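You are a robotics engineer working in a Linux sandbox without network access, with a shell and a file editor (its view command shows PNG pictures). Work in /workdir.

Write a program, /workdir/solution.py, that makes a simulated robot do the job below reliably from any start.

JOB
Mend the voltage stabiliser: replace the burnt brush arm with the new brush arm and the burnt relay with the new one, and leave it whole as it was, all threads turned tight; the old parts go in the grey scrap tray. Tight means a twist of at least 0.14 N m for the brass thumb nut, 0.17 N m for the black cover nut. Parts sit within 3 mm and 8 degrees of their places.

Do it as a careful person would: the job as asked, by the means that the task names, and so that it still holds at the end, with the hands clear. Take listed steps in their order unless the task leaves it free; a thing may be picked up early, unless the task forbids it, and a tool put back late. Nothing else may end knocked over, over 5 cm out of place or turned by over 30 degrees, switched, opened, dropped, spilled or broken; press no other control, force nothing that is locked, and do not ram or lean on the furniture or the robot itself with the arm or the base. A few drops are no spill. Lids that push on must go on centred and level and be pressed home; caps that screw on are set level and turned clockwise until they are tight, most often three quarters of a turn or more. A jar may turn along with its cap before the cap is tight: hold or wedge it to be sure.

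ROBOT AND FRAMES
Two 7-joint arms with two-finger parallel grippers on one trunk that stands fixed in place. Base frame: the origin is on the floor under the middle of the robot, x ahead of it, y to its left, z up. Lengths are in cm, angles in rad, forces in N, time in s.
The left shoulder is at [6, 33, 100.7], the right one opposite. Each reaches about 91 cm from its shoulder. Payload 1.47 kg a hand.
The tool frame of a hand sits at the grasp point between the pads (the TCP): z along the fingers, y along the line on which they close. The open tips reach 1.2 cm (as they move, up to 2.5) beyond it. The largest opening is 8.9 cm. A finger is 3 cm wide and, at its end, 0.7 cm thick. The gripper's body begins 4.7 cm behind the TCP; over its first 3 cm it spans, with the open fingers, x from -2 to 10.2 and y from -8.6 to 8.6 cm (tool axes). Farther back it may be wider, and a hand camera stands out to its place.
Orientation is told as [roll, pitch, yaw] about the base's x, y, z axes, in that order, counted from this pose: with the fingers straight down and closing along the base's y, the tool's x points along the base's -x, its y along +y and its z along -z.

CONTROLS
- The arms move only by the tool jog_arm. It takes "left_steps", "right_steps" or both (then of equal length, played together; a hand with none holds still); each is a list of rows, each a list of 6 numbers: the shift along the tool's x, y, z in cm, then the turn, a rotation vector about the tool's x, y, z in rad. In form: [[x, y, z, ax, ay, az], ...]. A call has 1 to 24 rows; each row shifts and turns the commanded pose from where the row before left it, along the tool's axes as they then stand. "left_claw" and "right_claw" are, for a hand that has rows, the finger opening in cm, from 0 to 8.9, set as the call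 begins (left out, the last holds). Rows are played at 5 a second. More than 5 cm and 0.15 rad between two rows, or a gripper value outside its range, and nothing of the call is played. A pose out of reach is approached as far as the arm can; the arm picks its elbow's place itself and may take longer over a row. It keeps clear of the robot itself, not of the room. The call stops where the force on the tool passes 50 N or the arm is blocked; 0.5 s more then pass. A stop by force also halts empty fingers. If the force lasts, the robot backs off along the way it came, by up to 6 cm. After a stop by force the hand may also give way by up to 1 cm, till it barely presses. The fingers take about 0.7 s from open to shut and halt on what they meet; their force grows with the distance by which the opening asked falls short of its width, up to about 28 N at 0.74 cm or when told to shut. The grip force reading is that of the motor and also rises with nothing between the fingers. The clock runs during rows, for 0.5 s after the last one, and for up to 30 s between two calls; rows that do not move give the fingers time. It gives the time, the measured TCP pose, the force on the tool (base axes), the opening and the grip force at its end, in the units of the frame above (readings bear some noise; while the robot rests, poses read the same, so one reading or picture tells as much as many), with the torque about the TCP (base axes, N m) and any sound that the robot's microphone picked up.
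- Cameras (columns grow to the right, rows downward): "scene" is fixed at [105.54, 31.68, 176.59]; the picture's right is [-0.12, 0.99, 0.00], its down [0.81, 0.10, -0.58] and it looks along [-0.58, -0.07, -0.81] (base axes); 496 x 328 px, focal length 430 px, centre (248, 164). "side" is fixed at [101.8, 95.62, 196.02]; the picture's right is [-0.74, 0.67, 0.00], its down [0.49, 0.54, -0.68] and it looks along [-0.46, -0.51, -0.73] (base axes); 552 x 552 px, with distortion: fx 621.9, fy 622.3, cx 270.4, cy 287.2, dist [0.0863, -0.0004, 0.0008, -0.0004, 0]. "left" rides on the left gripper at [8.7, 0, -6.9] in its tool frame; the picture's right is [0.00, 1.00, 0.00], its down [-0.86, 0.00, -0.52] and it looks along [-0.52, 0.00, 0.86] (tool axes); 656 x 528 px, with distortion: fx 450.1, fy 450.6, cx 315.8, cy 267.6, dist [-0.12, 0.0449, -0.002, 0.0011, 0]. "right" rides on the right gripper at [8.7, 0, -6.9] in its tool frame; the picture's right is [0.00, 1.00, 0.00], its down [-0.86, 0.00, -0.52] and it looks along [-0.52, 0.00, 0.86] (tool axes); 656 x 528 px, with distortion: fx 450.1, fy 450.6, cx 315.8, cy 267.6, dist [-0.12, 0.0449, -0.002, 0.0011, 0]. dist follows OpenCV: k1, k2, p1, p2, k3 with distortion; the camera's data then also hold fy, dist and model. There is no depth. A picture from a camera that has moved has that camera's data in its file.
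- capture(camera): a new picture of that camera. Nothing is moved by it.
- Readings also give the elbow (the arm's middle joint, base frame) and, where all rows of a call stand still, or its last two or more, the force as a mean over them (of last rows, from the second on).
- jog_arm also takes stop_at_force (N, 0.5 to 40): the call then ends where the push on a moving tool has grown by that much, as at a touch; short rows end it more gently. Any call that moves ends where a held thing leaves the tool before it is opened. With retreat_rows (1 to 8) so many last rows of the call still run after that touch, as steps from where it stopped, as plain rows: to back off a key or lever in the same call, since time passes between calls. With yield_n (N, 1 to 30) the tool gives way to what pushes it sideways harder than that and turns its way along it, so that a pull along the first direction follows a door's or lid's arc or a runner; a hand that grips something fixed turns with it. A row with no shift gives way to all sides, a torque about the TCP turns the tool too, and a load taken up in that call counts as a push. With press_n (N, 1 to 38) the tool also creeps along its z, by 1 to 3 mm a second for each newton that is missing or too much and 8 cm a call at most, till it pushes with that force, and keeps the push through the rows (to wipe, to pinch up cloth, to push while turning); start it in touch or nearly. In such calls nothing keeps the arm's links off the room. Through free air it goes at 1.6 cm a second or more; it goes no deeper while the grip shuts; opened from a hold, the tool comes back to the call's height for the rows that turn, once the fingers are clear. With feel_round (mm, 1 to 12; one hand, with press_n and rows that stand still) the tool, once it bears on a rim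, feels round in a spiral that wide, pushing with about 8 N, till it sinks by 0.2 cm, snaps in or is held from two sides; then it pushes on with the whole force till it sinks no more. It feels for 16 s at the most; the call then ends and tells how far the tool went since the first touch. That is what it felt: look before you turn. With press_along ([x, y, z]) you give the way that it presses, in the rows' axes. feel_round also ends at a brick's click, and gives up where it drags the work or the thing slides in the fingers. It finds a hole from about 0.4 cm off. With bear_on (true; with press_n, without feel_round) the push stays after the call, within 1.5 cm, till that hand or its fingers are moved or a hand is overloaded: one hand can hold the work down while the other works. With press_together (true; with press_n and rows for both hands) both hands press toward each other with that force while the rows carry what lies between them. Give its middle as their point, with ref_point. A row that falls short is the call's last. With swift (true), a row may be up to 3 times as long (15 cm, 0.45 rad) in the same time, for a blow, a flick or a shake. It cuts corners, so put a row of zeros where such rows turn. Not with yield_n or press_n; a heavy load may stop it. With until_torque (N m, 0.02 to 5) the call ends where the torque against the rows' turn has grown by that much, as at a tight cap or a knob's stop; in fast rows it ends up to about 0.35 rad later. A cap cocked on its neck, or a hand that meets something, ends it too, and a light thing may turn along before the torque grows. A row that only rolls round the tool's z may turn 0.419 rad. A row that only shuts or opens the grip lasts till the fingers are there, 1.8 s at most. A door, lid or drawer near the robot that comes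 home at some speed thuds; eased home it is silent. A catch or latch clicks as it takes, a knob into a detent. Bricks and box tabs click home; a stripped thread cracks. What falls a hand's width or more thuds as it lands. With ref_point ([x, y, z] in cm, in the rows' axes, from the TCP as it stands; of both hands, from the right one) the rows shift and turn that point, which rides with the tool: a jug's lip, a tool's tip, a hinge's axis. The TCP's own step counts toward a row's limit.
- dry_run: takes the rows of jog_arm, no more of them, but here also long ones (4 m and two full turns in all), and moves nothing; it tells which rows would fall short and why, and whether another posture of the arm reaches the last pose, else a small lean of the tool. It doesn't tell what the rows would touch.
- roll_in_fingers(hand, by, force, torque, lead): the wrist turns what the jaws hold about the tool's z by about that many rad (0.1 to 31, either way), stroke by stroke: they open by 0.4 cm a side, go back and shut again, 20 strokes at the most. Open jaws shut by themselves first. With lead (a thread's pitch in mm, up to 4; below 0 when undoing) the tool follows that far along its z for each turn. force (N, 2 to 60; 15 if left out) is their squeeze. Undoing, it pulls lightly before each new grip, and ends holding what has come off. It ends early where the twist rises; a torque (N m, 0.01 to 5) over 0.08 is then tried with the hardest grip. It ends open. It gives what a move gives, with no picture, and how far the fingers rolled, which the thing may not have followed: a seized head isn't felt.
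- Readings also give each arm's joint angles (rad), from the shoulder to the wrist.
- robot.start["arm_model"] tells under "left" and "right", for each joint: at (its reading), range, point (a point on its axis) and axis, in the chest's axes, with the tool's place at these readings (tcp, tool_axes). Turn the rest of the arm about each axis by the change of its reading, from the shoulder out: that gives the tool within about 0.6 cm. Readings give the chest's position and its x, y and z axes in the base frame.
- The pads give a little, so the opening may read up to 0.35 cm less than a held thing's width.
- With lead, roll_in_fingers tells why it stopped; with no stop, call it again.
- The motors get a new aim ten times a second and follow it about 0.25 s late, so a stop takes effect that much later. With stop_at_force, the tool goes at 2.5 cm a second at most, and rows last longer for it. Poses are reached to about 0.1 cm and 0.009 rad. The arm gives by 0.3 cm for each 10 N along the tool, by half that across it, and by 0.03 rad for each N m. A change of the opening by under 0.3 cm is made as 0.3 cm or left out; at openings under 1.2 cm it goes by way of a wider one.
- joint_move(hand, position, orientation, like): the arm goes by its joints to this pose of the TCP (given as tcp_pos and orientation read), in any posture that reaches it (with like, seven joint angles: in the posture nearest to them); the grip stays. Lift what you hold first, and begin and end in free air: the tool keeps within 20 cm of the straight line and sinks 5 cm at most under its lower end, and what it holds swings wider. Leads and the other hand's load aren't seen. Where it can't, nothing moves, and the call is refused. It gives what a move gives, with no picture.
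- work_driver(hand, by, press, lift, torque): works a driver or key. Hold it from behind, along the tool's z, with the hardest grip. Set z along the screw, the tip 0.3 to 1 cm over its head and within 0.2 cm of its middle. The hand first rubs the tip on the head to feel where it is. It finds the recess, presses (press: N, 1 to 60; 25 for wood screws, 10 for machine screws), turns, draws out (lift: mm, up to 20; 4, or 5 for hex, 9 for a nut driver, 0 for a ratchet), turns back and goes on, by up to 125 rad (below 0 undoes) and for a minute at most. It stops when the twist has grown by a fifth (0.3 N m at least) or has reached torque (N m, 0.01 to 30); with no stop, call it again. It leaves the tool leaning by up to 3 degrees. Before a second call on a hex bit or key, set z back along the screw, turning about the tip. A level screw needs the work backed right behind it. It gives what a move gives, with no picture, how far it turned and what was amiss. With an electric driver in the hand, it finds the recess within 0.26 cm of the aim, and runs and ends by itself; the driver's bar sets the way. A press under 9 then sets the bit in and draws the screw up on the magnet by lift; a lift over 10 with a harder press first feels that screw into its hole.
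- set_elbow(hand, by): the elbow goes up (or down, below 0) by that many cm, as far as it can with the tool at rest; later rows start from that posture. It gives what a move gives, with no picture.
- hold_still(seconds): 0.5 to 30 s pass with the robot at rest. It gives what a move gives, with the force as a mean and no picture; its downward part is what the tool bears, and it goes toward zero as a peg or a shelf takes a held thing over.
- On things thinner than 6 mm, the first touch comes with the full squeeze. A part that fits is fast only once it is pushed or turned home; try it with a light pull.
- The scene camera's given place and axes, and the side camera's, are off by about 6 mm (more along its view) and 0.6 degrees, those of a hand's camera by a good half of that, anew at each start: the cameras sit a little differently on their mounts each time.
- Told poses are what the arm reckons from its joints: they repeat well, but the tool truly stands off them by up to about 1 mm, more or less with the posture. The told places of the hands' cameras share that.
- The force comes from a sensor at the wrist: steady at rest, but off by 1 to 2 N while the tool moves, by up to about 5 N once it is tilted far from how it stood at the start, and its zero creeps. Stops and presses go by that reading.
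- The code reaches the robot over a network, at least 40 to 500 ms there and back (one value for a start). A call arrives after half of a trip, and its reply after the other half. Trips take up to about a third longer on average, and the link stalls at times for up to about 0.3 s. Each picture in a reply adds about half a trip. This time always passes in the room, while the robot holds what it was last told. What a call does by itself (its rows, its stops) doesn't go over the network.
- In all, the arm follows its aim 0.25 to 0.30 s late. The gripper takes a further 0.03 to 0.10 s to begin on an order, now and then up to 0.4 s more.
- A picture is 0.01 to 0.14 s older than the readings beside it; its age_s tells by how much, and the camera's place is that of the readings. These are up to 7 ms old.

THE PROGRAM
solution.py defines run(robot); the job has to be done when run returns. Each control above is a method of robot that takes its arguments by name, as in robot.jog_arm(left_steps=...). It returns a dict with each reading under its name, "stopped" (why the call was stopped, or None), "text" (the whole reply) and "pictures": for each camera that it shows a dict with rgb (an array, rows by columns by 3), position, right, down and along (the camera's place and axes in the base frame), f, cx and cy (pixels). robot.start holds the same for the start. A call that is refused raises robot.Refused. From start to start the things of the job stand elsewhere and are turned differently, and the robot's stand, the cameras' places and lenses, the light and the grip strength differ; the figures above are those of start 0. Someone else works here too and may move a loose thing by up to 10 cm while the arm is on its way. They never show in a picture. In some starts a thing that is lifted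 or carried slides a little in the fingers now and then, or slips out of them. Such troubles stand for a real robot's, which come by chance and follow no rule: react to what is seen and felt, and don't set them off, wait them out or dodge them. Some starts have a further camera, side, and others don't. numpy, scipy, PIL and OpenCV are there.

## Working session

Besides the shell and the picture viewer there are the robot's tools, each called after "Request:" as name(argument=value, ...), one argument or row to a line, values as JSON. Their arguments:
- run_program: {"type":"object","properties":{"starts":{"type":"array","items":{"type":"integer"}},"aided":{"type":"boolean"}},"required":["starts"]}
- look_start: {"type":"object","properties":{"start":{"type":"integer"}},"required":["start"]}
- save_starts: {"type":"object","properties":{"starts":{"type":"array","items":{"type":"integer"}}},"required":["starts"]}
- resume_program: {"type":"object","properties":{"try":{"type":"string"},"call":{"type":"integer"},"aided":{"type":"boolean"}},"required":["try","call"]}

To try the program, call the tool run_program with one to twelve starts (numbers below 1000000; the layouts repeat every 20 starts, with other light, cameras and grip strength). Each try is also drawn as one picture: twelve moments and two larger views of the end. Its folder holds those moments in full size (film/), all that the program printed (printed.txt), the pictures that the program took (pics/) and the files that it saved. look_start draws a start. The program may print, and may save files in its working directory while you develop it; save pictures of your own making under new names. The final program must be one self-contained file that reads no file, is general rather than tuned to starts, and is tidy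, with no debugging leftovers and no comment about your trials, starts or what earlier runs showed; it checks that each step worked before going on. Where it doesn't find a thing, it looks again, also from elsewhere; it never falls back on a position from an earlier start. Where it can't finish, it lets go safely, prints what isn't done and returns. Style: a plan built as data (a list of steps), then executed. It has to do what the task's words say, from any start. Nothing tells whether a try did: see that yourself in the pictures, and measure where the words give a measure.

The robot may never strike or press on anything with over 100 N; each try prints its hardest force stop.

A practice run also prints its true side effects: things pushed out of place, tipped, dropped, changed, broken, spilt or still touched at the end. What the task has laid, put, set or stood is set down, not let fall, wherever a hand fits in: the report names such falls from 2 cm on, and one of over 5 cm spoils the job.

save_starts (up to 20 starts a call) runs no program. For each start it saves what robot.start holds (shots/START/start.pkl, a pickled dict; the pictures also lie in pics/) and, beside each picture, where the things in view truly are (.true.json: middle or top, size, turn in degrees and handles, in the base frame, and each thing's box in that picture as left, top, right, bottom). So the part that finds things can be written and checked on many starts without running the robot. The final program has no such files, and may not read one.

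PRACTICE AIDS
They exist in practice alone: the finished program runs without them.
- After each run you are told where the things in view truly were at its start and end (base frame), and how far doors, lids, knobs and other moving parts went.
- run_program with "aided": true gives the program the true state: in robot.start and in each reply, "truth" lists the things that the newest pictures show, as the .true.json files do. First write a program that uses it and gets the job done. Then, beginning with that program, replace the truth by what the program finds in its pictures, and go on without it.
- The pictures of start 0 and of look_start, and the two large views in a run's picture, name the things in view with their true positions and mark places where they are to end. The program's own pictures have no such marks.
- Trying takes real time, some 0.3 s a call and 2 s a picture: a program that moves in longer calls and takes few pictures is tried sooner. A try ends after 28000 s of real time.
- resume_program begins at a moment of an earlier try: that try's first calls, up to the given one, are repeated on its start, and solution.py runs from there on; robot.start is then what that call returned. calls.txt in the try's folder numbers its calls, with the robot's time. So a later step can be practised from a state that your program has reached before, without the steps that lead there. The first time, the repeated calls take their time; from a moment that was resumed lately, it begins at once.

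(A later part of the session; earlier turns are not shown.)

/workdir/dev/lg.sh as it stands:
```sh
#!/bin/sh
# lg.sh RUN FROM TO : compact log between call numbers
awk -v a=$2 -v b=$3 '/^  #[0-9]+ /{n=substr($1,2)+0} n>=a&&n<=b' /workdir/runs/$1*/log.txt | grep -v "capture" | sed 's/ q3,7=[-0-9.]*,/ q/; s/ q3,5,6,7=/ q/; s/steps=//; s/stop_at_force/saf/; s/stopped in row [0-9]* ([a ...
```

```bash
cd /workdir; sh dev/lg.sh 051_start406 526 572 230
```

```text
 #526 t962.4 reach>settle 1:[-0.02,-0.07,0] > p[65.01,-8.28,81.5] F[0.6,0.5,-0.5] Tz0.0 w3.2 q0.35,-0.2,1.17,-1.07 
 #527 t963.3 reach>settle 1:[0.04,0,0.02] > p[64.99,-8.42,81.47] F[0.5,0.6,-0.6] Tz0.0 w3.2 q0.36,-0.2,1.15,-1.06 
 #528 t964.5 shut_on>claw 1:[0] claw=0.0 > p[65.0,-8.41,81.47] F[0.49,0.71,-0.53] Tz0.0 w2.08 q0.36,-0.2,1.15,-1.06 
 TRUE new relay 64.9 -8.7 79.0 -98.0 0
 match new relay n4 (64.98,-8.73,77.68 y-98.0 t0.3) -> (64.95,-8.90,77.92 y-98.0 t0.2) mid[64.95, -8.9, 79.57] g0.77
 #530 t966.4 lift_out>feel 4:[0.17,0,-1.19] saf=9 > p[64.99,-8.39,82.64] F[0.5,0.5,-0.8] Tz-0.01 w2.08 q0.36,-0.2,1.17,-1.06 
FORCED DROP new relay
 #531 t967.8 travel>move 2:[0] claw=2.68 > p[65.0,-8.39,82.67] F[0.37,0.73,-0.5] Tz0.0 w2.68 q0.36,-0.2,1.18,-1.06 
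 #532 t969.1 travel>move 2:[0] claw=0.0 > p[65.01,-8.39,82.67] F[0.41,0.72,-0.39] Tz-0.01 w2.08 q0.36,-0.2,1.17,-1.06 
TROUBLE the part slipped from the fingers @ travel>move>arrive>follow>jog>read
PRINT Trying again, because the part slipped from the fingers.
 #533 t970.4 recover 3:[0] > p[65.0,-8.39,82.67] F[0.46,0.74,-0.41] Tz0.0 w2.08 q0.36,-0.2,1.17,-1.06 
 #534 t972.6 recover>feel 7:[0.32,0.21,-2.99] saf=15 > p[64.79,-8.21,85.69] F[0.6,1.0,-0.7] Tz0.01 w2.08 q0.36,-0.19,1.23,-1.06 
 #535 t974.9 present>travel 8:[-17.18,6.9,-4.19,0.11,-0.01,-0.82] > p[53.98,7.92,87.58] F[0.4,0.6,-0.3] Tz0.0 w2.08 q0.26,-0.02,0.73,-0.4 
 TRUE new relay 54.0 7.6 83.8 -51.0 1
 match chassis n5 (51.70,11.90,75.93 y-50.5 t0.0) -> (51.68,11.87,75.93 y-50.5 t0.0) mid[51.68, 11.87, 76.36] g0.56
 match chassis n9 (51.70,11.90,75.93 y-50.5 t0.0) -> (51.76,11.77,75.93 y-50.5 t0.0) mid[51.76, 11.77, 76.36] g0.25
 match chassis n5 (51.76,11.77,75.93 y-50.5 t0.0) -> (51.76,11.77,75.93 y-50.5 t0.0) mid[51.76, 11.77, 76.36] g0.25
 #537 t976.8 descend>travel 2:[0.02,-0.07,0.06] > p[54.05,7.93,87.55] F[0.7,0.6,-0.6] Tz-0.01 w2.08 q0.26,-0.01,0.72,-0.41 
 #538 t978.5 descend>feel 5:[-0.34,-0.01,2.3,0,-0.01,-0.0] saf=7 > p[54.03,7.93,85.19] F[0.6,0.9,-0.3] Tz-0.01 w2.08 q0.25,-0.04,0.67,-0.39 
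 TRUE new relay 54.1 7.8 81.5 -50.0 1
 match new relay n4 (54.24,7.60,81.62 y-50.1 t0.7) -> (54.47,7.33,81.12 y-50.1 t2.8) mid[54.42, 7.39, 82.77] g0.27
 match new relay n4 (54.24,7.60,81.62 y-50.1 t0.7) -> (54.47,7.33,81.12 y-50.1 t2.8) mid[54.42, 7.39, 82.77] g0.27
 GRASP new relay [ 0.21 -0. -0.2 ] None None 
 match chassis n5 (51.68,11.87,75.93 y-50.5 t0.0) -> (51.77,11.74,75.93 y-50.3 t0.0) mid[51.77, 11.74, 76.36] g0.38
 #540 t980.4 present>move 3:[-0.08,0.05,0.85,0,0,0.01] > p[54.06,7.99,84.81] F[-4.2,5.0,9.4] Tz0.0 w2.08 q0.25,-0.04,0.66,-0.39 
 #541 t981.5 present>move 2:[0,0.11,0.48] > p[54.05,7.97,84.72] F[-5.9,6.7,15.2] Tz0.0 w2.08 q0.25,-0.04,0.66,-0.39 
 #542 t982.5 present>settle 1:[0,0.09,0.39,0,0.01,-0.0] > p[54.09,7.97,84.62] F[-7.8,9.4,19.4] Tz0.0 w2.12 q0.25,-0.04,0.65,-0.39 
 #543 t983.4 present>settle 1:[-0.01,0.09,0.2] > p[54.15,7.88,84.5] F[-5.8,8.9,19.5] Tz-0.01 w2.12 q0.25,-0.03,0.65,-0.4 
 #544 t984.3 present>settle 1:[-0.06,0.07,0.09] > p[54.11,7.88,84.26] F[-4.1,9.7,17.6] Tz0.07 w2.12 q0.25,-0.04,0.64,-0.39 heard: snap
 #545 t985.7 present>tare 3:[0] > p[54.11,7.87,84.26] F[-4.53,9.21,17.81] Tz0.04 w2.12 q0.25,-0.04,0.64,-0.39 
 #546 t987.1 plug_in>feel 13:[-0.23,0.08,1.21] saf=3 > p[54.1,7.87,84.26] F[0.1,1.3,0.3] Tz-0.01 w2.12 q0.25,-0.04,0.64,-0.39 STOP 
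 #547 t993.4 plug_in>press 2:[0] press_n=8 press_along=[-0.14, 0.01, 0.99] feel_round=2 > p[53.96,7.98,84.24] F[-1.16,1.32,6.73] Tz-0.02 w2.12 q0.26,-0.04,0.58,-0.4 STOP the left tool went since the first touch: [-0.15, 0.07, -0.0
 #548 t994.9 plug_in>ease_off 4:[0.2,0.06,0.03] > p[53.99,7.94,84.24] F[-1.56,3.92,0.85] Tz-0.02 w2.12 q0.25,-0.05,0.59,-0.39 
 #549 t996.5 plug_in>ease_off 4:[0.15,0.03,0.02] > p[54.01,7.93,84.24] F[-3.17,5.7,2.09] Tz-0.01 w2.12 q0.25,-0.04,0.6,-0.39 
 #550 t998.0 plug_in>ease_off 4:[0.09,0.03,0.01] > p[54.03,7.89,84.26] F[-4.51,7.04,3.15] Tz-0.01 w2.12 q0.25,-0.04,0.61,-0.39 
 #551 t1015.2 plug_in>press 2:[0] press_n=8 press_along=[-0.16, 0.02, 0.99] feel_round=4 > p[54.02,8.1,84.21] F[-0.73,1.26,7.12] Tz-0.05 w2.12 q0.28,0.01,0.57,-0.44 the left tool went since the first touch: [-0.01, 0.21, -0.03]
 #552 t1016.7 plug_in>ease_off 4:[0.21,0.05,0.04] > p[54.03,8.08,84.21] F[-8.28,3.85,5.95] Tz-0.07 w2.12 q0.27,0.01,0.58,-0.43 
 #553 t1018.2 plug_in>ease_off 4:[0.04,0.16,0.01] > p[54.02,8.07,84.21] F[-6.23,4.66,5.32] Tz-0.07 w2.12 q0.27,0.0,0.58,-0.43 
 #554 t1019.8 plug_in>ease_off 4:[0.06,0.11,0.01] > p[54.02,8.05,84.21] F[-6.45,6.39,5.72] Tz-0.04 w2.12 q0.27,-0.0,0.58,-0.42 
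 #555 t1036.7 plug_in>press 2:[0] press_n=8 press_along=[-0.18, -0.0, 0.98] feel_round=4 > p[54.01,8.32,84.25] F[-1.22,0.75,7.03] Tz-0.08 w2.12 q0.3,0.08,0.54,-0.48 the left tool went since the first touch: [0.0, 0.26, 0.04]
 #556 t1038.3 plug_in>ease_off 4:[0.21,0.08,0.05] > p[54.02,8.29,84.25] F[-10.98,0.94,8.22] Tz-0.13 w2.12 q0.3,0.07,0.55,-0.48 
 #557 t1039.8 plug_in>ease_off 4:[0.05,0.26,0.02] > p[54.01,8.29,84.27] F[-10.39,3.35,8.32] Tz-0.15 w2.12 q0.29,0.06,0.55,-0.47 
 #558 t1041.4 plug_in>ease_off 4:[0.01,0.21,0.01] > p[53.98,8.28,84.27] F[-8.06,4.51,7.68] Tz-0.16 w2.12 q0.29,0.06,0.54,-0.46 
TROUBLE the new relay does not find its slots @ _run_module_as_main>_run_code><module>>run>attempt>plug_in
PRINT Trying again, because the new relay does not find its slots.
 #559 t1042.7 recover 3:[0] > p[53.98,8.28,84.27] F[-8.08,4.44,7.69] Tz-0.14 w2.12 q0.29,0.06,0.54,-0.46 
 #560 t1044.4 recover>feel 7:[0.65,0.08,-2.93] saf=15 > p[54.05,8.28,84.24] F[0.0,1.4,-5.0] Tz0.0 w2.12 q0.29,0.05,0.54,-0.45 STOP 
 #561 t1046.1 travel>move 4:[0.74,0.09,-3.32] > p[53.66,8.73,86.44] F[0.2,5.7,-20.9] Tz-0.34 w2.12 q0.3,0.07,0.61,-0.47 
 #562 t1047.4 travel>move 3:[0.83,0.03,-1.05,0,0.01,-0.01] > p[53.92,8.24,88.13] F[-1.6,4.6,-22.0] Tz0.0 w2.12 q0.3,0.07,0.65,-0.44 
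 #563 t1050.6 descend>travel 12:[1.01,-14.63,1.97,0.23,-0.03,-1.45] > p[58.45,22.77,87.22] F[-3.6,-6.0,11.6] Tz-0.01 w2.12 q0.02,-0.15,0.72,0.96 heard: pop
 #564 t1052.0 descend>travel 3:[-0.04,-1.3,1.49,0.03,-0.01,-0.0] > p[58.42,22.8,87.2] F[-1.3,-17.6,28.2] Tz0.0 w2.12 q0.02,-0.16,0.72,0.95 
TROUBLE the left hand did not get through @ recover>park>set_down>descend>travel>arrive
PRINT Trying again, because the left hand did not get through.
 #565 t1053.3 recover 3:[0] > p[58.42,22.81,87.2] F[-1.34,-17.46,28.25] Tz-0.05 w2.12 q0.02,-0.16,0.72,0.95 
 #566 t1055.4 recover>feel 7:[0.47,0.08,-2.96] saf=15 > p[57.91,24.08,87.71] F[2.2,-5.7,-3.1] Tz-0.12 w2.12 q0.02,-0.14,0.77,0.92 
 #567 t1057.0 descend>travel 3:[-0.81,0.1,4.91,0,0.01,-0.0] > p[58.6,23.72,86.99] F[-2.5,-0.6,3.1] Tz0.02 w2.12 q-0.0,-0.21,0.74,1.01 STOP stops so far: 1, the hardest at 65 N | 
TROUBLE the left hand did not get through @ recover>park>set_down>descend>travel>arrive
PRINT Trying again, because the left hand did not get through.
 #568 t1058.3 recover 3:[0] > p[58.6,23.72,86.99] F[-3.02,-0.4,3.76] Tz0.03 w2.12 q-0.0,-0.21,0.74,1.0 stops so far: 1, the hardest at 65 N
 #569 t1060.4 recover>feel 7:[0.53,-0.03,-2.95] saf=15 > p[58.7,23.83,89.95] F[0.4,0.7,-0.1] Tz0.0 w2.12 q0.0,-0.19,0.81,0.99 stops so far: 1, the hardest at 65 N
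 #570 t1062.0 descend>travel 4:[-1.84,-0.54,7.01,-0.01,-0.04,0.01] > p[58.22,23.29,86.33] F[0.6,-1.2,0.4] Tz0.02 w2.12 q0.01,-0.18,0.72,0.97 STOP stops so far: 2, the hardest at 118 N | 
TROUBLE the left hand did not get through @ recover>park>set_down>descend>travel>arrive
PRINT Trying again, because the left hand did not get through.
 #571 t1063.4 recover 3:[0] > p[58.22,23.29,86.32] F[0.81,-1.18,-0.32] Tz0.01 w2.12 q0.01,-0.18,0.73,0.97 stops so far: 2, the hardest at 118 N
 #572 t1065.5 recover>feel 7:[0.47,0.01,-2.96] saf=15 > p[58.2,23.4,89.31] F[0.4,0.6,-0.4] Tz0.0 w2.08 q0.01,-0.17,0.8,0.96 stops so far: 2, the hardest at 118 N
```

```bash
cd /workdir; sh dev/lg.sh 051_start412 484 520 230
```

```text
 #484 t859.0 reach>feel 8:[-0.03,0.01,3.18,0,0.01,0.0] saf=6 > p[59.33,-10.63,81.11] F[-0.3,0.1,0.3] Tz0.01 w3.87 q0.21,-0.19,1.15,0.61 
 #485 t860.5 shut_on>claw 1:[0] claw=0.0 > p[59.34,-10.62,81.13] F[-0.31,0.1,0.3] Tz0.0 w2.8 q0.21,-0.19,1.14,0.61 
 match new relay n4 (59.73,-10.63,77.50 y-99.2 t0.3) -> (59.64,-10.61,77.34 y-99.2 t2.5) mid[59.57, -10.61, 78.99] g0.76
 #487 t862.1 lift_out>feel 4:[0,0,-1.2] saf=9 > p[59.31,-10.6,82.33] F[-0.3,0.1,-0.1] Tz0.01 w2.8 q0.21,-0.19,1.16,0.61 
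FORCED DROP new relay
 #488 t863.4 lift_out>feel 2:[0] claw=3.4 > p[59.32,-10.61,82.34] F[-0.33,0.15,0.02] Tz0.0 w3.39 q0.21,-0.19,1.16,0.61 
 #489 t864.6 lift_out>feel 2:[0] claw=0.0 > p[59.31,-10.6,82.34] F[-0.39,0.24,0.19] Tz0.0 w2.8 q0.21,-0.19,1.16,0.61 
TROUBLE the part slipped from the fingers @ take>lift_out>feel>follow>jog>read
PRINT Trying again, because the part slipped from the fingers.
 #490 t865.8 recover 3:[0] > p[59.31,-10.6,82.34] F[-0.39,0.23,0.17] Tz0.0 w2.8 q0.21,-0.19,1.16,0.61 
 #491 t867.9 recover>feel 7:[0.01,-0.01,-3.0] saf=15 > p[59.32,-10.57,85.3] F[-0.2,0.2,-0.3] Tz0.01 w2.8 q0.21,-0.18,1.23,0.6 
 #492 t871.1 present>travel 13:[-17.69,-26.25,-4.16,0,0,-0.11] > p[44.65,17.56,89.38] F[-0.1,0.1,-0.3] Tz0.01 w2.8 q0.16,0.02,0.86,0.31 
 TRUE new relay 45.1 17.4 85.9 -94.0 0
 match chassis n5 (46.12,22.28,75.82 y-93.2 t0.0) -> (46.08,22.25,75.82 y-93.2 t0.0) mid[46.08, 22.25, 76.25] g0.60
 match chassis n9 (46.12,22.28,75.82 y-93.2 t0.0) -> (46.08,22.25,75.82 y-93.2 t0.0) mid[46.08, 22.25, 76.25] g0.60
 match chassis n5 (46.08,22.25,75.82 y-93.2 t0.0) -> (46.08,22.25,75.82 y-93.2 t0.0) mid[46.08, 22.25, 76.25] g0.60
 #494 t872.7 descend>travel 2:[-0.02,0.07,2.15] > p[44.66,17.46,87.25] F[-0.2,0.1,-0.1] Tz0.01 w2.8 q0.16,0.01,0.8,0.32 
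 #495 t874.3 descend>feel 5:[-0.03,-0.03,2.32] saf=7 > p[44.62,17.44,84.94] F[-0.2,0.0,-0.1] Tz0.01 w2.8 q0.16,0.0,0.74,0.33 
 TRUE new relay 45.0 17.3 81.5 -93.0 1
 match new relay n4 (44.92,17.44,81.13 y-92.9 t2.0) -> (45.21,17.43,80.01 y-92.9 t15.2) mid[44.78, 17.45, 81.6] g0.41
 match new relay n4 (44.92,17.44,81.13 y-92.9 t2.0) -> (45.21,17.43,80.01 y-92.9 t15.2) mid[44.78, 17.45, 81.6] g0.41
 GRASP new relay [-0.15 0. 0.16] None None 
 match chassis n5 (46.08,22.25,75.82 y-93.2 t0.0) -> (46.08,22.21,75.82 y-93.2 t0.0) mid[46.08, 22.21, 76.25] g0.57
 #497 t875.8 present>move 3:[0,-0.02,0.87,0,0.01,0.0] > p[44.69,17.47,84.62] F[-4.5,2.9,12.8] Tz-0.03 w2.8 q0.16,-0.01,0.72,0.34 
 #498 t876.9 present>move 2:[-0.07,0.01,0.55] > p[44.71,17.46,84.59] F[-7.9,2.4,21.6] Tz0.1 w2.8 q0.16,-0.01,0.72,0.33 
 #499 t877.7 present>settle 1:[-0.09,0.01,0.52] > p[44.7,17.46,84.0] F[-6.7,2.9,20.4] Tz0.06 w2.8 q0.16,-0.0,0.69,0.33 heard: snap
 #500 t878.5 present>settle 1:[-0.06,0,-0.05] > p[44.68,17.46,83.99] F[-4.2,2.8,18.4] Tz0.04 w2.8 q0.16,-0.0,0.69,0.33 
 #501 t879.3 present>settle 1:[-0.04,0,-0.05,0,-0.01,-0.0] > p[44.7,17.45,83.99] F[-3.1,2.6,16.3] Tz0.05 w2.8 q0.16,-0.01,0.69,0.33 
 #502 t880.5 present>tare 3:[0] > p[44.7,17.45,83.99] F[-3.09,2.49,16.34] Tz-0.02 w2.8 q0.16,-0.01,0.69,0.33 
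 #503 t881.6 plug_in>feel 13:[-0.09,-0.01,1.22,0,-0.01,0.0] saf=3 > p[44.7,17.45,83.99] F[2.2,0.4,-0.9] Tz-0.02 w2.8 q0.16,-0.01,0.69,0.33 STOP 
 #504 t898.9 plug_in>press 2:[0] press_n=8 press_along=[-0.01, -0.0, 1.0] feel_round=2 > p[44.74,17.45,84.01] F[-0.57,1.12,8.04] Tz0.16 w2.8 q0.16,-0.0,0.71,0.31 the left tool went since the first touch: [0.04, 0.0, 0.01]
 #505 t900.3 plug_in>ease_off 4:[0.07,0.03,0] > p[44.75,17.46,84.02] F[-7.33,4.39,11.64] Tz-0.07 w2.8 q0.16,-0.0,0.72,0.32 
 #506 t901.8 plug_in>ease_off 4:[-0.11,-0.04,0] > p[44.74,17.45,84.02] F[-4.7,3.54,10.27] Tz-0.02 w2.8 q0.16,-0.01,0.72,0.33 
 #507 t918.6 plug_in>press 2:[0] press_n=8 press_along=[0.01, 0.0, 1.0] feel_round=4 > p[44.66,17.46,84.03] F[-1.65,0.35,7.72] Tz-0.02 w2.8 q0.16,-0.01,0.69,0.32 the left tool went since the first touch: [-0.08, 0.01, -0.01]
 #508 t920.0 plug_in>ease_off 4:[0.04,0.05,0] > p[44.66,17.46,84.02] F[-0.24,5.09,8.3] Tz0.0 w2.8 q0.16,-0.01,0.69,0.32 
 #509 t921.4 plug_in>ease_off 4:[0.07,-0.07,0] > p[44.68,17.45,84.02] F[-1.72,5.17,9.44] Tz0.02 w2.8 q0.16,-0.01,0.7,0.32 
 #510 t922.9 plug_in>ease_off 4:[0.03,-0.07,0] > p[44.68,17.46,84.02] F[-1.72,3.52,9.09] Tz0.04 w2.8 q0.16,-0.01,0.69,0.32 
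 #511 t929.0 plug_in>press 2:[0] press_n=8 press_along=[-0.0, -0.0, 1.0] feel_round=4 > p[44.67,17.51,84.0] F[-1.55,2.83,7.8] Tz-0.04 w2.8 q0.16,0.02,0.68,0.3 STOP the left tool went since the first touch: [0.0, 0.07, -0.01] | it 
TROUBLE the new relay does not find its slots @ _run_module_as_main>_run_code><module>>run>attempt>plug_in
PRINT Trying again, because the new relay does not find its slots.
 #512 t930.3 recover 3:[0] > p[44.67,17.51,84.0] F[-0.21,0.15,0.7] Tz0.02 w2.8 q0.16,0.01,0.69,0.3 
 #513 t931.6 recover>feel 7:[0.02,0.04,-3.0] saf=15 > p[44.44,17.58,84.0] F[-4.1,0.8,-2.9] Tz0.04 w2.8 q0.16,0.01,0.7,0.3 STOP 
 #514 t933.2 travel>move 4:[-0.01,0.03,-3.28] > p[44.42,17.91,86.36] F[0.6,3.8,-20.3] Tz0.02 w2.8 q0.16,0.03,0.77,0.28 
 #515 t934.2 travel>move 2:[0.04,0.34,-0.92,0.01,0,0.0] > p[44.36,17.6,87.83] F[0.0,3.4,-21.7] Tz0.14 w2.85 q0.16,0.04,0.82,0.29 
 #516 t936.9 descend>travel 10:[5.24,21.37,5.55,0.02,0,0.77] > p[42.44,-4.4,85.07] F[6.0,18.1,25.0] Tz0.59 w2.96 q0.35,-0.22,0.82,0.17 
TROUBLE the left hand did not get through @ recover>park>set_down>descend>travel>arrive
PRINT Trying again, because the left hand did not get through.
 #517 t938.1 recover 3:[0] > p[42.46,-4.45,85.07] F[6.47,17.26,24.72] Tz0.57 w2.91 q0.35,-0.22,0.82,0.17 
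 #518 t940.5 recover>feel 7:[0.07,-0.14,-3.0] saf=15 > p[41.01,-4.98,85.66] F[-0.4,0.0,-0.4] Tz0.0 w2.91 q0.39,-0.17,0.84,0.12 heard: pop
 #519 t942.0 descend>travel 3:[-0.41,0.05,3.19,-0.02,-0.01,-0.01] > p[41.99,-5.2,84.64] F[9.3,-0.7,27.2] Tz-0.02 w2.8 q0.38,-0.18,0.79,0.12 
 #520 t943.4 descend>travel 4:[-1.27,0.58,2.14,-0.01,-0.03,0.01] > p[40.89,-4.94,82.8] F[11.2,-2.2,31.4] Tz-0.05 w2.8 q0.37,-0.19,0.77,0.14 
```

```bash
cd /workdir; sh dev/lg.sh 051_start417 492 625 200 | grep -v "match chassis n9\|ease_off\|settle" | cut -c1-200 | head -120
```

```text
 #492 t848.7 reach>feel 8:[-0.56,0,3.1,0,0,-0.01] saf=6 > p[66.69,-8.72,81.35] F[-0.2,-0.1,-0.1] Tz0.01 w3.88 q0.04,-0.13,1.11,0.64 
 #495 t851.3 shut_on>claw 1:[0] claw=0.0 > p[66.7,-8.73,81.37] F[-0.16,-0.14,-0.05] Tz0.0 w2.81 q0.04,-0.13,1.11,0.64 
 match new relay n4 (66.33,-8.66,77.68 y-92.1 t0.2) -> (66.28,-8.66,77.39 y-92.1 t3.2) mid[66.19, -8.66, 79.03] g0.65
 #497 t852.9 lift_out>feel 4:[0.16,0,-1.19] saf=9 > p[66.69,-8.71,82.62] F[-0.2,-0.2,-0.4] Tz0.0 w2.81 q0.04,-0.13,1.14,0.64 
 #498 t853.9 travel>move 2:[-0.11,-0.14,-0.74] > p[66.44,-8.57,83.32] F[-0.1,0.0,-0.5] Tz0.0 w2.81 q0.04,-0.13,1.14,0.64 
 #499 t856.5 present>travel 10:[-17.49,-10.95,-10.04,-0.11,0,0.84] > p[53.33,9.43,91.01] F[0.2,-0.1,-0.9] Tz0.0 w2.81 q0.25,0.02,0.8,-0.45 
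 TRUE new relay 53.2 9.6 88.4 -140.0 0
 match chassis n5 (57.29,12.09,75.94 y-140.6 t0.0) -> (57.26,12.06,75.94 y-140.5 t0.0) mid[57.26, 12.06, 76.37] g0.59
 match chassis n5 (57.45,11.83,75.94 y-140.6 t0.0) -> (57.26,12.06,75.94 y-140.5 t0.0) mid[57.26, 12.06, 76.37] g0.48
 #501 t858.2 descend>travel 3:[-0.51,0.06,3.55] > p[53.3,9.41,87.39] F[0.2,-0.5,-0.3] Tz0.01 w2.81 q0.24,0.0,0.7,-0.44 
 #502 t859.9 descend>feel 5:[-0.31,0.02,2.24] saf=7 > p[53.27,9.34,85.12] F[0.0,0.0,-0.3] Tz0.0 w2.81 q0.24,-0.0,0.65,-0.44 
 TRUE new relay 53.1 9.5 82.5 -141.0 0
 match new relay n4 (52.99,9.63,81.11 y-140.7 t3.3) -> (52.97,9.65,80.97 y-140.7 t1.9) mid[52.94, 9.69, 82.62] g0.67
 match new relay n4 (52.99,9.63,81.11 y-140.7 t3.3) -> (52.97,9.65,80.97 y-140.7 t1.9) mid[52.94, 9.69, 82.62] g0.67
 GRASP new relay [-0.18 0. 0.27] [-0.01 0. 0.14] -1.4 
 match chassis n5 (57.26,12.06,75.94 y-140.5 t0.0) -> (57.25,12.07,75.94 y-140.4 t0.0) mid[57.25, 12.07, 76.37] g0.48
 #504 t861.3 present>move 3:[-0.13,-0.04,0.85] > p[53.38,9.43,84.31] F[0.1,-0.6,-0.4] Tz0.01 w2.81 q0.24,-0.01,0.63,-0.44 
 #506 t863.4 present>tare 3:[0] > p[53.27,9.35,84.29] F[-0.01,-0.52,-0.38] Tz0.01 w2.81 q0.24,-0.01,0.63,-0.44 
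 #507 t865.5 plug_in>feel 14:[-0.19,-0.04,1.31] saf=3 > p[53.34,9.36,83.84] F[1.3,-0.1,-0.6] Tz0.0 w2.81 q0.23,-0.01,0.62,-0.43 STOP 
 #508 t881.3 plug_in>press 2:[0] press_n=8 press_along=[-0.14, 0.0, 0.99] feel_round=2 > p[53.21,9.49,83.68] F[-1.91,1.34,7.27] Tz0.02 w2.81 q0.25,0.0,0.58,-0.46 STOP the left tool went since the firs
 #510 t899.9 plug_in>press 2:[0] press_n=8 press_along=[-0.16, 0.0, 0.99] feel_round=4 > p[53.08,9.46,83.68] F[-0.25,-0.49,7.12] Tz0.0 w2.81 q0.24,-0.02,0.53,-0.43 the left tool went since the first t
 #514 t921.1 plug_in>press 2:[0] press_n=8 press_along=[-0.17, 0.01, 0.99] feel_round=4 > p[53.28,9.41,83.69] F[0.82,0.85,7.01] Tz-0.03 w2.81 q0.24,-0.02,0.6,-0.44 the left tool went since the first t
TROUBLE the new relay does not find its slots @ _run_module_as_main>_run_code><module>>run>attempt>plug_in
PRINT Trying again, because the new relay does not find its slots.
 #518 t926.6 recover 3:[0] > p[53.31,9.42,83.71] F[5.24,3.19,1.33] Tz-0.01 w2.81 q0.24,-0.02,0.61,-0.43 
 #519 t928.6 recover>feel 7:[0.42,0.01,-2.97] saf=15 > p[53.0,9.16,86.51] F[-0.3,0.1,-0.6] Tz0.01 w2.81 q0.26,0.01,0.7,-0.45 
 #520 t929.7 present>travel 2:[0.15,-0.35,-0.95,0.01,0,-0.0] > p[53.3,9.32,87.45] F[0.4,-0.4,-0.7] Tz0.0 w2.81 q0.26,0.01,0.72,-0.45 
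 TRUE new relay 53.1 9.5 84.9 -141.0 0
 TRUE brass thumb nut 59.6 13.4 83.3 146.0 0
 match chassis n5 (57.26,12.06,75.94 y-140.5 t0.0) -> (57.25,12.03,75.94 y-140.5 t0.0) mid[57.25, 12.03, 76.37] g0.50
 match chassis n5 (57.53,11.58,75.94 y-143.0 t0.0) -> (57.25,12.03,75.94 y-140.5 t0.0) mid[57.25, 12.03, 76.37] g0.35
 #522 t931.9 look_at>travel 5:[1.21,-4.81,-7.48,0.01,-0.14,-0.05] > p[57.31,12.04,94.97] F[0.2,-0.3,-0.3] Tz0.0 w2.81 q0.21,-0.07,1.12,-0.39 
 TRUE new relay 56.9 12.5 92.4 -138.0 8
 match chassis n5 (57.26,12.06,75.94 y-140.5 t0.0) -> (57.27,12.08,75.94 y-140.5 t0.0) mid[57.27, 12.08, 76.37] g0.76
 #524 t933.7 descend>travel 5:[-0.97,4.75,6.64,-0.01,0.13,0.05] > p[53.32,9.46,88.32] F[0.1,-0.2,-0.2] Tz0.01 w2.81 q0.26,0.01,0.74,-0.45 
 #525 t935.7 descend>feel 7:[-0.38,0.02,3.13,0.01,0,-0.0] saf=7 > p[53.33,9.36,85.16] F[0.3,0.1,-0.7] Tz0.0 w2.81 q0.25,-0.02,0.65,-0.43 
 TRUE new relay 53.2 9.6 82.6 -141.0 0
 match new relay n4 (53.09,9.66,81.17 y-140.7 t3.1) -> (53.07,9.68,81.03 y-140.7 t2.2) mid[53.03, 9.72, 82.67] g0.69
 match new relay n4 (53.09,9.66,81.17 y-140.7 t3.1) -> (53.07,9.68,81.03 y-140.7 t2.2) mid[53.03, 9.72, 82.67] g0.69
 GRASP new relay [-0.18 0. 0.27] [-0.02 -0. 0.14] -1.0 
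 match chassis n5 (57.27,12.08,75.94 y-140.5 t0.0) -> (57.26,12.07,75.94 y-140.5 t0.0) mid[57.26, 12.07, 76.37] g0.52
 #527 t937.2 present>move 3:[-0.19,0.04,0.9] > p[53.32,9.38,84.17] F[0.2,-0.5,-0.5] Tz0.01 w2.81 q0.25,-0.02,0.62,-0.42 
 #531 t940.9 present>tare 3:[0] > p[53.33,9.39,84.23] F[0.04,-0.12,-0.47] Tz0.0 w2.81 q0.25,-0.01,0.63,-0.44 
 #532 t942.9 plug_in>feel 13:[-0.23,0.05,1.27,0.01,0,-0.0] saf=3 > p[53.31,9.39,83.83] F[1.3,-0.3,-0.9] Tz0.01 w2.81 q0.25,-0.02,0.61,-0.43 STOP 
 #533 t960.1 plug_in>press 2:[0] press_n=8 press_along=[-0.14, 0.0, 0.99] feel_round=2 > p[53.35,9.33,83.69] F[-2.46,2.65,7.44] Tz0.14 w2.81 q0.25,-0.04,0.64,-0.42 the left tool went since the first t
 #537 t981.6 plug_in>press 2:[0] press_n=8 press_along=[-0.14, 0.0, 0.99] feel_round=4 > p[53.11,9.45,83.72] F[-0.11,0.94,7.05] Tz0.02 w2.81 q0.25,-0.03,0.56,-0.43 the left tool went since the first t
 #541 t999.0 plug_in>press 2:[0] press_n=8 press_along=[-0.16, 0.02, 0.99] feel_round=4 > p[52.68,8.78,83.83] F[0.73,0.76,7.25] Tz0.01 w2.81 q0.26,-0.03,0.67,-0.43 the left tool went since the first t
TROUBLE the new relay does not find its slots @ _run_module_as_main>_run_code><module>>run>attempt>plug_in
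PRINT Trying again, because the new relay does not find its slots.
 #545 t1004.5 recover 3:[0] > p[52.59,9.02,83.83] F[0.77,-1.49,2.31] Tz-0.01 w2.81 q0.26,-0.03,0.67,-0.43 
 #546 t1006.7 recover>feel 7:[0.31,0.03,-2.98] saf=15 > p[52.59,9.1,86.89] F[0.1,-0.2,-0.7] Tz0.0 w2.81 q0.27,-0.01,0.75,-0.44 
 #547 t1008.5 descend>travel 5:[-0.32,8.89,4.27,0.04,0.04,-0.26] > p[46.2,2.8,82.53] F[-0.2,-0.4,-0.6] Tz0.01 w2.81 q0.26,-0.1,0.53,0.07 
 #548 t1009.7 set_down>tare 3:[0] > p[46.23,2.81,82.55] F[-0.14,-0.34,-0.5] Tz0.0 w2.81 q0.26,-0.1,0.54,0.07 
 #549 t1011.5 set_down>feel 6:[-0.2,-0.01,1.6,0.01,0,0.0] saf=4 > p[46.3,2.78,80.88] F[-0.2,0.2,-0.6] Tz0.01 w2.81 q0.24,-0.14,0.49,0.1 
 #550 t1013.2 set_down>feel 24:[-0.44,0.01,2.81] saf=3.0 > p[46.35,2.75,80.64] F[0.3,-0.5,0.0] Tz0.01 w2.81 q0.24,-0.14,0.48,0.1 STOP 
 #551 t1014.2 let_go>claw 1:[0] claw=3.9 > p[46.34,2.76,80.63] F[-0.08,-0.43,-0.14] Tz0.01 w3.88 q0.24,-0.14,0.48,0.1 
 #552 t1015.4 travel>move 3:[0.54,-0.01,-3.8] > p[46.32,2.68,84.53] F[0.3,-0.4,-0.5] Tz0.01 w3.88 q0.27,-0.1,0.59,0.08 
 #553 t1017.8 look_at>travel 9:[6.2,-13.25,-10.1,0.02,-0.14,-0.36] claw=7.0 > p[57.33,12.09,94.89] F[0.1,0.0,-0.2] Tz0.0 w6.99 q0.14,-0.04,1.13,0.13 
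 TRUE new brush arm 58.4 12.4 81.8 -141.0 0
 TRUE new relay 46.2 2.9 78.0 -127.0 0
 match chassis n5 (57.26,12.07,75.94 y-140.5 t0.0) -> (57.26,12.07,75.94 y-140.6 t0.0) mid[57.26, 12.07, 76.37] g0.77
 #555 t1020.1 look_at>travel 7:[-6.91,12.62,-4.08,0,0,0.23] claw=7.0 > p[46.16,2.84,98.94] F[0.2,-0.3,0.1] Tz0.0 w6.99 q0.27,-0.04,1.19,0.16 
 #557 t1024.1 look_at>travel 16:[-0.05,-0.05,-0.02,0,0,2.0] claw=7.0 > p[46.3,2.91,98.94] F[0.3,-0.4,0.0] Tz0.0 w6.99 q0.36,-0.04,1.19,-1.84 
 #559 t1029.6 look_at>travel 24:[-0.04,0.06,0,0,0,-3.31] claw=7.0 > p[46.27,2.88,98.91] F[-0.2,-0.2,-0.3] Tz0.0 w6.99 q0.22,-0.02,1.18,1.46 
 #560 t1031.5 look_at>travel 6:[-0.01,-0.02,0,0,0,-0.69] claw=7.0 > p[46.27,2.89,98.91] F[0.2,-0.4,-0.1] Tz0.0 w6.99 q0.2,-0.02,1.18,2.15 
 match chassis n5 (57.26,12.07,75.94 y-140.6 t0.0) -> (57.24,12.08,75.94 y-140.5 t0.0) mid[57.24, 12.08, 76.37] g0.77
 match new relay n18 (46.10,2.95,76.49 y50.0 t0.0) -> (46.10,3.00,76.71 y53.4 t0.6) mid[46.09, 2.99, 78.36] g0.87
 match new relay n5 (46.10,3.00,76.71 y53.4 t0.6) -> (46.10,3.00,76.71 y53.4 t0.6) mid[46.09, 2.99, 78.36] g0.87
 match new relay n5 (46.08,2.97,80.01 y53.4 t179.4) -> (46.08,2.97,80.00 y53.5 t179.9) mid[46.08, 2.97, 78.35] g0.87
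 match new relay n5 (46.08,2.97,80.01 y-126.6 t179.4) -> (46.08,2.97,80.00 y-126.5 t179.9) mid[46.08, 2.97, 78.35] g0.87
 match new relay n5 (46.10,3.00,76.71 y-126.6 t0.6) -> (46.10,3.00,76.71 y-126.6 t0.6) mid[46.09, 2.99, 78.36] g0.87
 cpu 2.0
 #562 t1035.2 look_at>travel 5:[0.07,-0.09,8.55] claw=7.0 > p[46.18,3.0,90.38] F[0.2,-0.3,-0.3] Tz0.0 w6.99 q0.19,-0.04,0.95,2.16 
 #564 t1039.1 look_at>travel 16:[0.01,0.03,0.03,0,0,2.0] claw=7.0 > p[46.22,3.03,90.35] F[0.1,-0.1,-0.1] Tz0.0 w6.99 q0.35,-0.08,0.96,0.18 
 #566 t1043.1 look_at>travel 16:[0.08,0.02,0,0,0,2.0] claw=7.0 > p[46.16,2.84,90.41] F[0.0,-0.2,-0.4] Tz0.0 w6.99 q0.53,-0.13,0.96,-1.77 
 match new relay n5 (46.10,3.00,76.71 y53.4 t0.6) -> (46.09,2.98,76.69 y53.4 t0.3) mid[46.08, 2.97, 78.34] g0.86
 match new relay n5 (46.08,2.98,80.01 y53.4 t179.4) -> (46.07,2.97,79.99 y53.4 t179.7) mid[46.08, 2.97, 78.34] g0.86
 match new relay n5 (46.08,2.98,80.01 y-126.6 t179.4) -> (46.07,2.97,79.99 y-126.6 t179.7) mid[46.08, 2.97, 78.34] g0.86
 match new relay n5 (46.10,3.00,76.71 y-126.6 t0.6) -> (46.09,2.98,76.69 y-126.6 t0.3) mid[46.08, 2.97, 78.34] g0.86
 #568 t1047.5 descend>travel 15:[-0.06,0.03,5.93,0,0,-1.87] claw=3.4 > p[46.14,2.93,84.48] F[0.2,-0.4,-0.4] Tz0.0 w3.38 q0.3,-0.1,0.8,0.07 
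 #569 t1048.8 descend>feel 3:[0,0.01,1.02,0.01,0,-0.0] saf=7 > p[46.15,2.92,83.48] F[0.4,-0.3,-0.1] Tz0.0 w3.38 q0.29,-0.12,0.78,0.1 
 match new relay n5 (46.08,2.97,76.69 y-126.6 t0.0) -> (46.05,2.97,76.69 y-126.8 t0.0) mid[46.05, 2.97, 78.34] g0.72
 #571 t1050.0 reach>move 2:[0.04,0.01,0,0,0,0.01] > p[46.15,2.91,83.51] F[0.1,-0.1,-0.2] Tz0.0 w3.38 q0.3,-0.12,0.78,0.09 
 #572 t1052.4 reach>feel 9:[0.03,0.01,3.23] saf=6 > p[46.18,2.89,80.25] F[0.2,-0.5,-0.1] Tz0.0 w3.38 q0.28,-0.16,0.69,0.11 
 #573 t1053.4 shut_on>claw 1:[0] claw=0.0 > p[46.18,2.9,80.23] F[-0.07,-0.27,-0.18] Tz0.0 w2.81 q0.28,-0.16,0.69,0.11 
 TRUE new relay 46.2 2.9 78.1 -127.0 0
 match new relay n4 (46.06,2.97,76.67 y-126.9 t0.1) -> (46.02,3.01,76.55 y-126.9 t2.5) mid[45.96, 3.05, 78.2] g0.67
 #575 t1055.0 lift_out>feel 4:[0,0,-1.2] saf=9 > p[46.15,2.91,81.45] F[0.6,-0.2,-0.1] Tz0.01 w2.81 q0.29,-0.14,0.72,0.1 
 #576 t1056.8 present>travel 6:[0.69,-9.63,-5.84,0,0,0.24] > p[53.17,9.63,87.3] F[0.1,-0.4,-0.5] Tz0.0 w2.81 q0.28,-0.1,0.9,-0.34 
 TRUE new relay 53.2 9.6 85.1 -140.0 0
 match chassis n5 (57.24,12.08,75.94 y-140.5 t0.0) -> (57.23,12.06,75.94 y-140.5 t0.0) mid[57.23, 12.06, 76.37] g0.55
 match chassis n5 (57.23,12.06,75.94 y-140.5 t0.0) -> (57.23,12.06,75.94 y-140.5 t0.0) mid[57.23, 12.06, 76.37] g0.38
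 #578 t1058.4 descend>travel 2:[0.03,0.07,0.01] > p[53.03,9.53,87.27] F[0.2,-0.5,-0.3] Tz0.0 w2.81 q0.28,-0.1,0.9,-0.35 
 #579 t1060.0 descend>feel 5:[0.04,-0.1,2.28] saf=7 > p[53.2,9.59,84.93] F[0.3,-0.4,-0.6] Tz0.0 w2.81 q0.27,-0.12,0.84,-0.34 
 TRUE new relay 53.2 9.6 82.8 -141.0 0
 match new relay n4 (53.06,9.66,81.26 y-140.8 t2.5) -> (53.08,9.63,81.31 y-140.8 t2.3) mid[53.04, 9.68, 82.96] g0.68
 match new relay n4 (53.06,9.66,81.26 y-140.8 t2.5) -> (53.08,9.63,81.31 y-140.8 t2.3) mid[53.04, 9.68, 82.96] g0.68
 GRASP new relay [-0.13 0. 0.13] [ 0.04 -0. -0.05] -0.2 
 match chassis n5 (57.23,12.06,75.94 y-140.5 t0.0) -> (57.23,12.04,75.94 y-140.4 t0.0) mid[57.23, 12.04, 76.37] g0.54
 #581 t1061.4 present>move 3:[-0.04,0.06,0.85,0,0,-0.01] > p[53.1,9.51,84.11] F[0.2,-0.3,-0.3] Tz0.0 w2.81 q0.27,-0.13,0.82,-0.33 
 #583 t1063.5 present>tare 3:[0] > p[53.16,9.57,84.11] F[-0.18,-0.44,-0.43] Tz0.0 w2.81 q0.27,-0.13,0.82,-0.33 
 #584 t1066.2 plug_in>feel 14:[-0.03,0.02,1.33] saf=3 > p[53.14,9.6,83.41] F[0.3,-0.7,-0.5] Tz0.0 w2.81 q0.27,-0.13,0.81,-0.33 STOP 
 #585 t1081.7 plug_in>press 2:[0] press_n=8 press_along=[-0.0, -0.0, 1.0] feel_round=2 > p[53.13,9.69,83.31] F[-2.07,0.29,7.28] Tz0.02 w2.81 q0.28,-0.12,0.79,-0.38 STOP the left tool went since the fi
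 #587 t1091.6 plug_in>press 2:[0] press_n=8 press_along=[-0.02, -0.01, 1.0] feel_round=4 > p[53.02,9.66,83.31] F[-1.43,0.38,7.11] Tz-0.02 w2.81 q0.27,-0.13,0.75,-0.35 STOP the left tool went since the
 #589 t1101.6 plug_in>press 2:[0] press_n=8 press_along=[-0.03, 0.01, 1.0] feel_round=4 > p[52.87,9.7,83.31] F[-1.4,0.17,6.9] Tz0.0 w2.81 q0.27,-0.14,0.7,-0.31 STOP the left tool went since the first 
TROUBLE the new relay does not find its slots @ _run_module_as_main>_run_code><module>>run>attempt>plug_in
PRINT Trying again, because the new relay does not find its slots.
 #591 t1104.2 recover 3:[0] > p[52.87,9.73,83.53] F[-0.02,-0.43,-0.34] Tz0.0 w2.81 q0.27,-0.14,0.71,-0.31 
 #592 t1106.2 recover>feel 7:[0.16,-0.09,-2.99] saf=15 > p[52.8,9.7,86.54] F[-0.1,-0.5,-0.8] Tz0.0 w2.81 q0.28,-0.11,0.79,-0.33 
 #593 t1107.2 present>travel 2:[0.34,-0.2,-0.72,-0.03,-0.05,0.0] > p[53.16,9.51,87.32] F[-0.1,-0.5,-0.7] Tz-0.01 w2.81 q0.28,-0.11,0.9,-0.34 
 TRUE new relay 53.1 9.6 85.1 -140.0 0
 match chassis n5 (57.23,12.04,75.94 y-140.4 t0.0) -> (57.24,12.06,75.94 y-140.5 t0.0) mid[57.24, 12.06, 76.37] g0.52
 match chassis n5 (57.24,12.06,75.94 y-140.5 t0.0) -> (57.24,12.06,75.94 y-140.5 t0.0) mid[57.24, 12.06, 76.37] g0.38
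 #595 t1108.8 descend>travel 2:[-0.05,0,0.06] > p[53.09,9.63,87.2] F[0.0,-0.2,-0.4] Tz-0.01 w2.81 q0.28,-0.1,0.9,-0.36 
 #596 t1110.4 descend>feel 5:[0.09,0.01,2.24] saf=7 > p[53.17,9.59,84.99] F[-0.2,-0.4,-0.6] Tz0.0 w2.81 q0.27,-0.13,0.84,-0.33 
 TRUE new relay 53.2 9.6 82.8 -140.0 0
 match new relay n4 (53.03,9.70,81.31 y-140.3 t2.5) -> (53.05,9.67,81.39 y-140.3 t0.8) mid[53.03, 9.68, 83.04] g0.71
 match new relay n4 (53.03,9.70,81.31 y-140.3 t2.5) -> (53.05,9.67,81.39 y-140.3 t0.8) mid[53.03, 9.68, 83.04] g0.71
 GRASP new relay [-0.13 0. 0.13] [ 0.09 -0. -0.09] -1.7 
 match chassis n5 (57.24,12.06,75.94 y-140.5 t0.0) -> (57.22,12.04,75.94 y-140.5 t0.0) mid[57.22, 12.04, 76.37] g0.45
```

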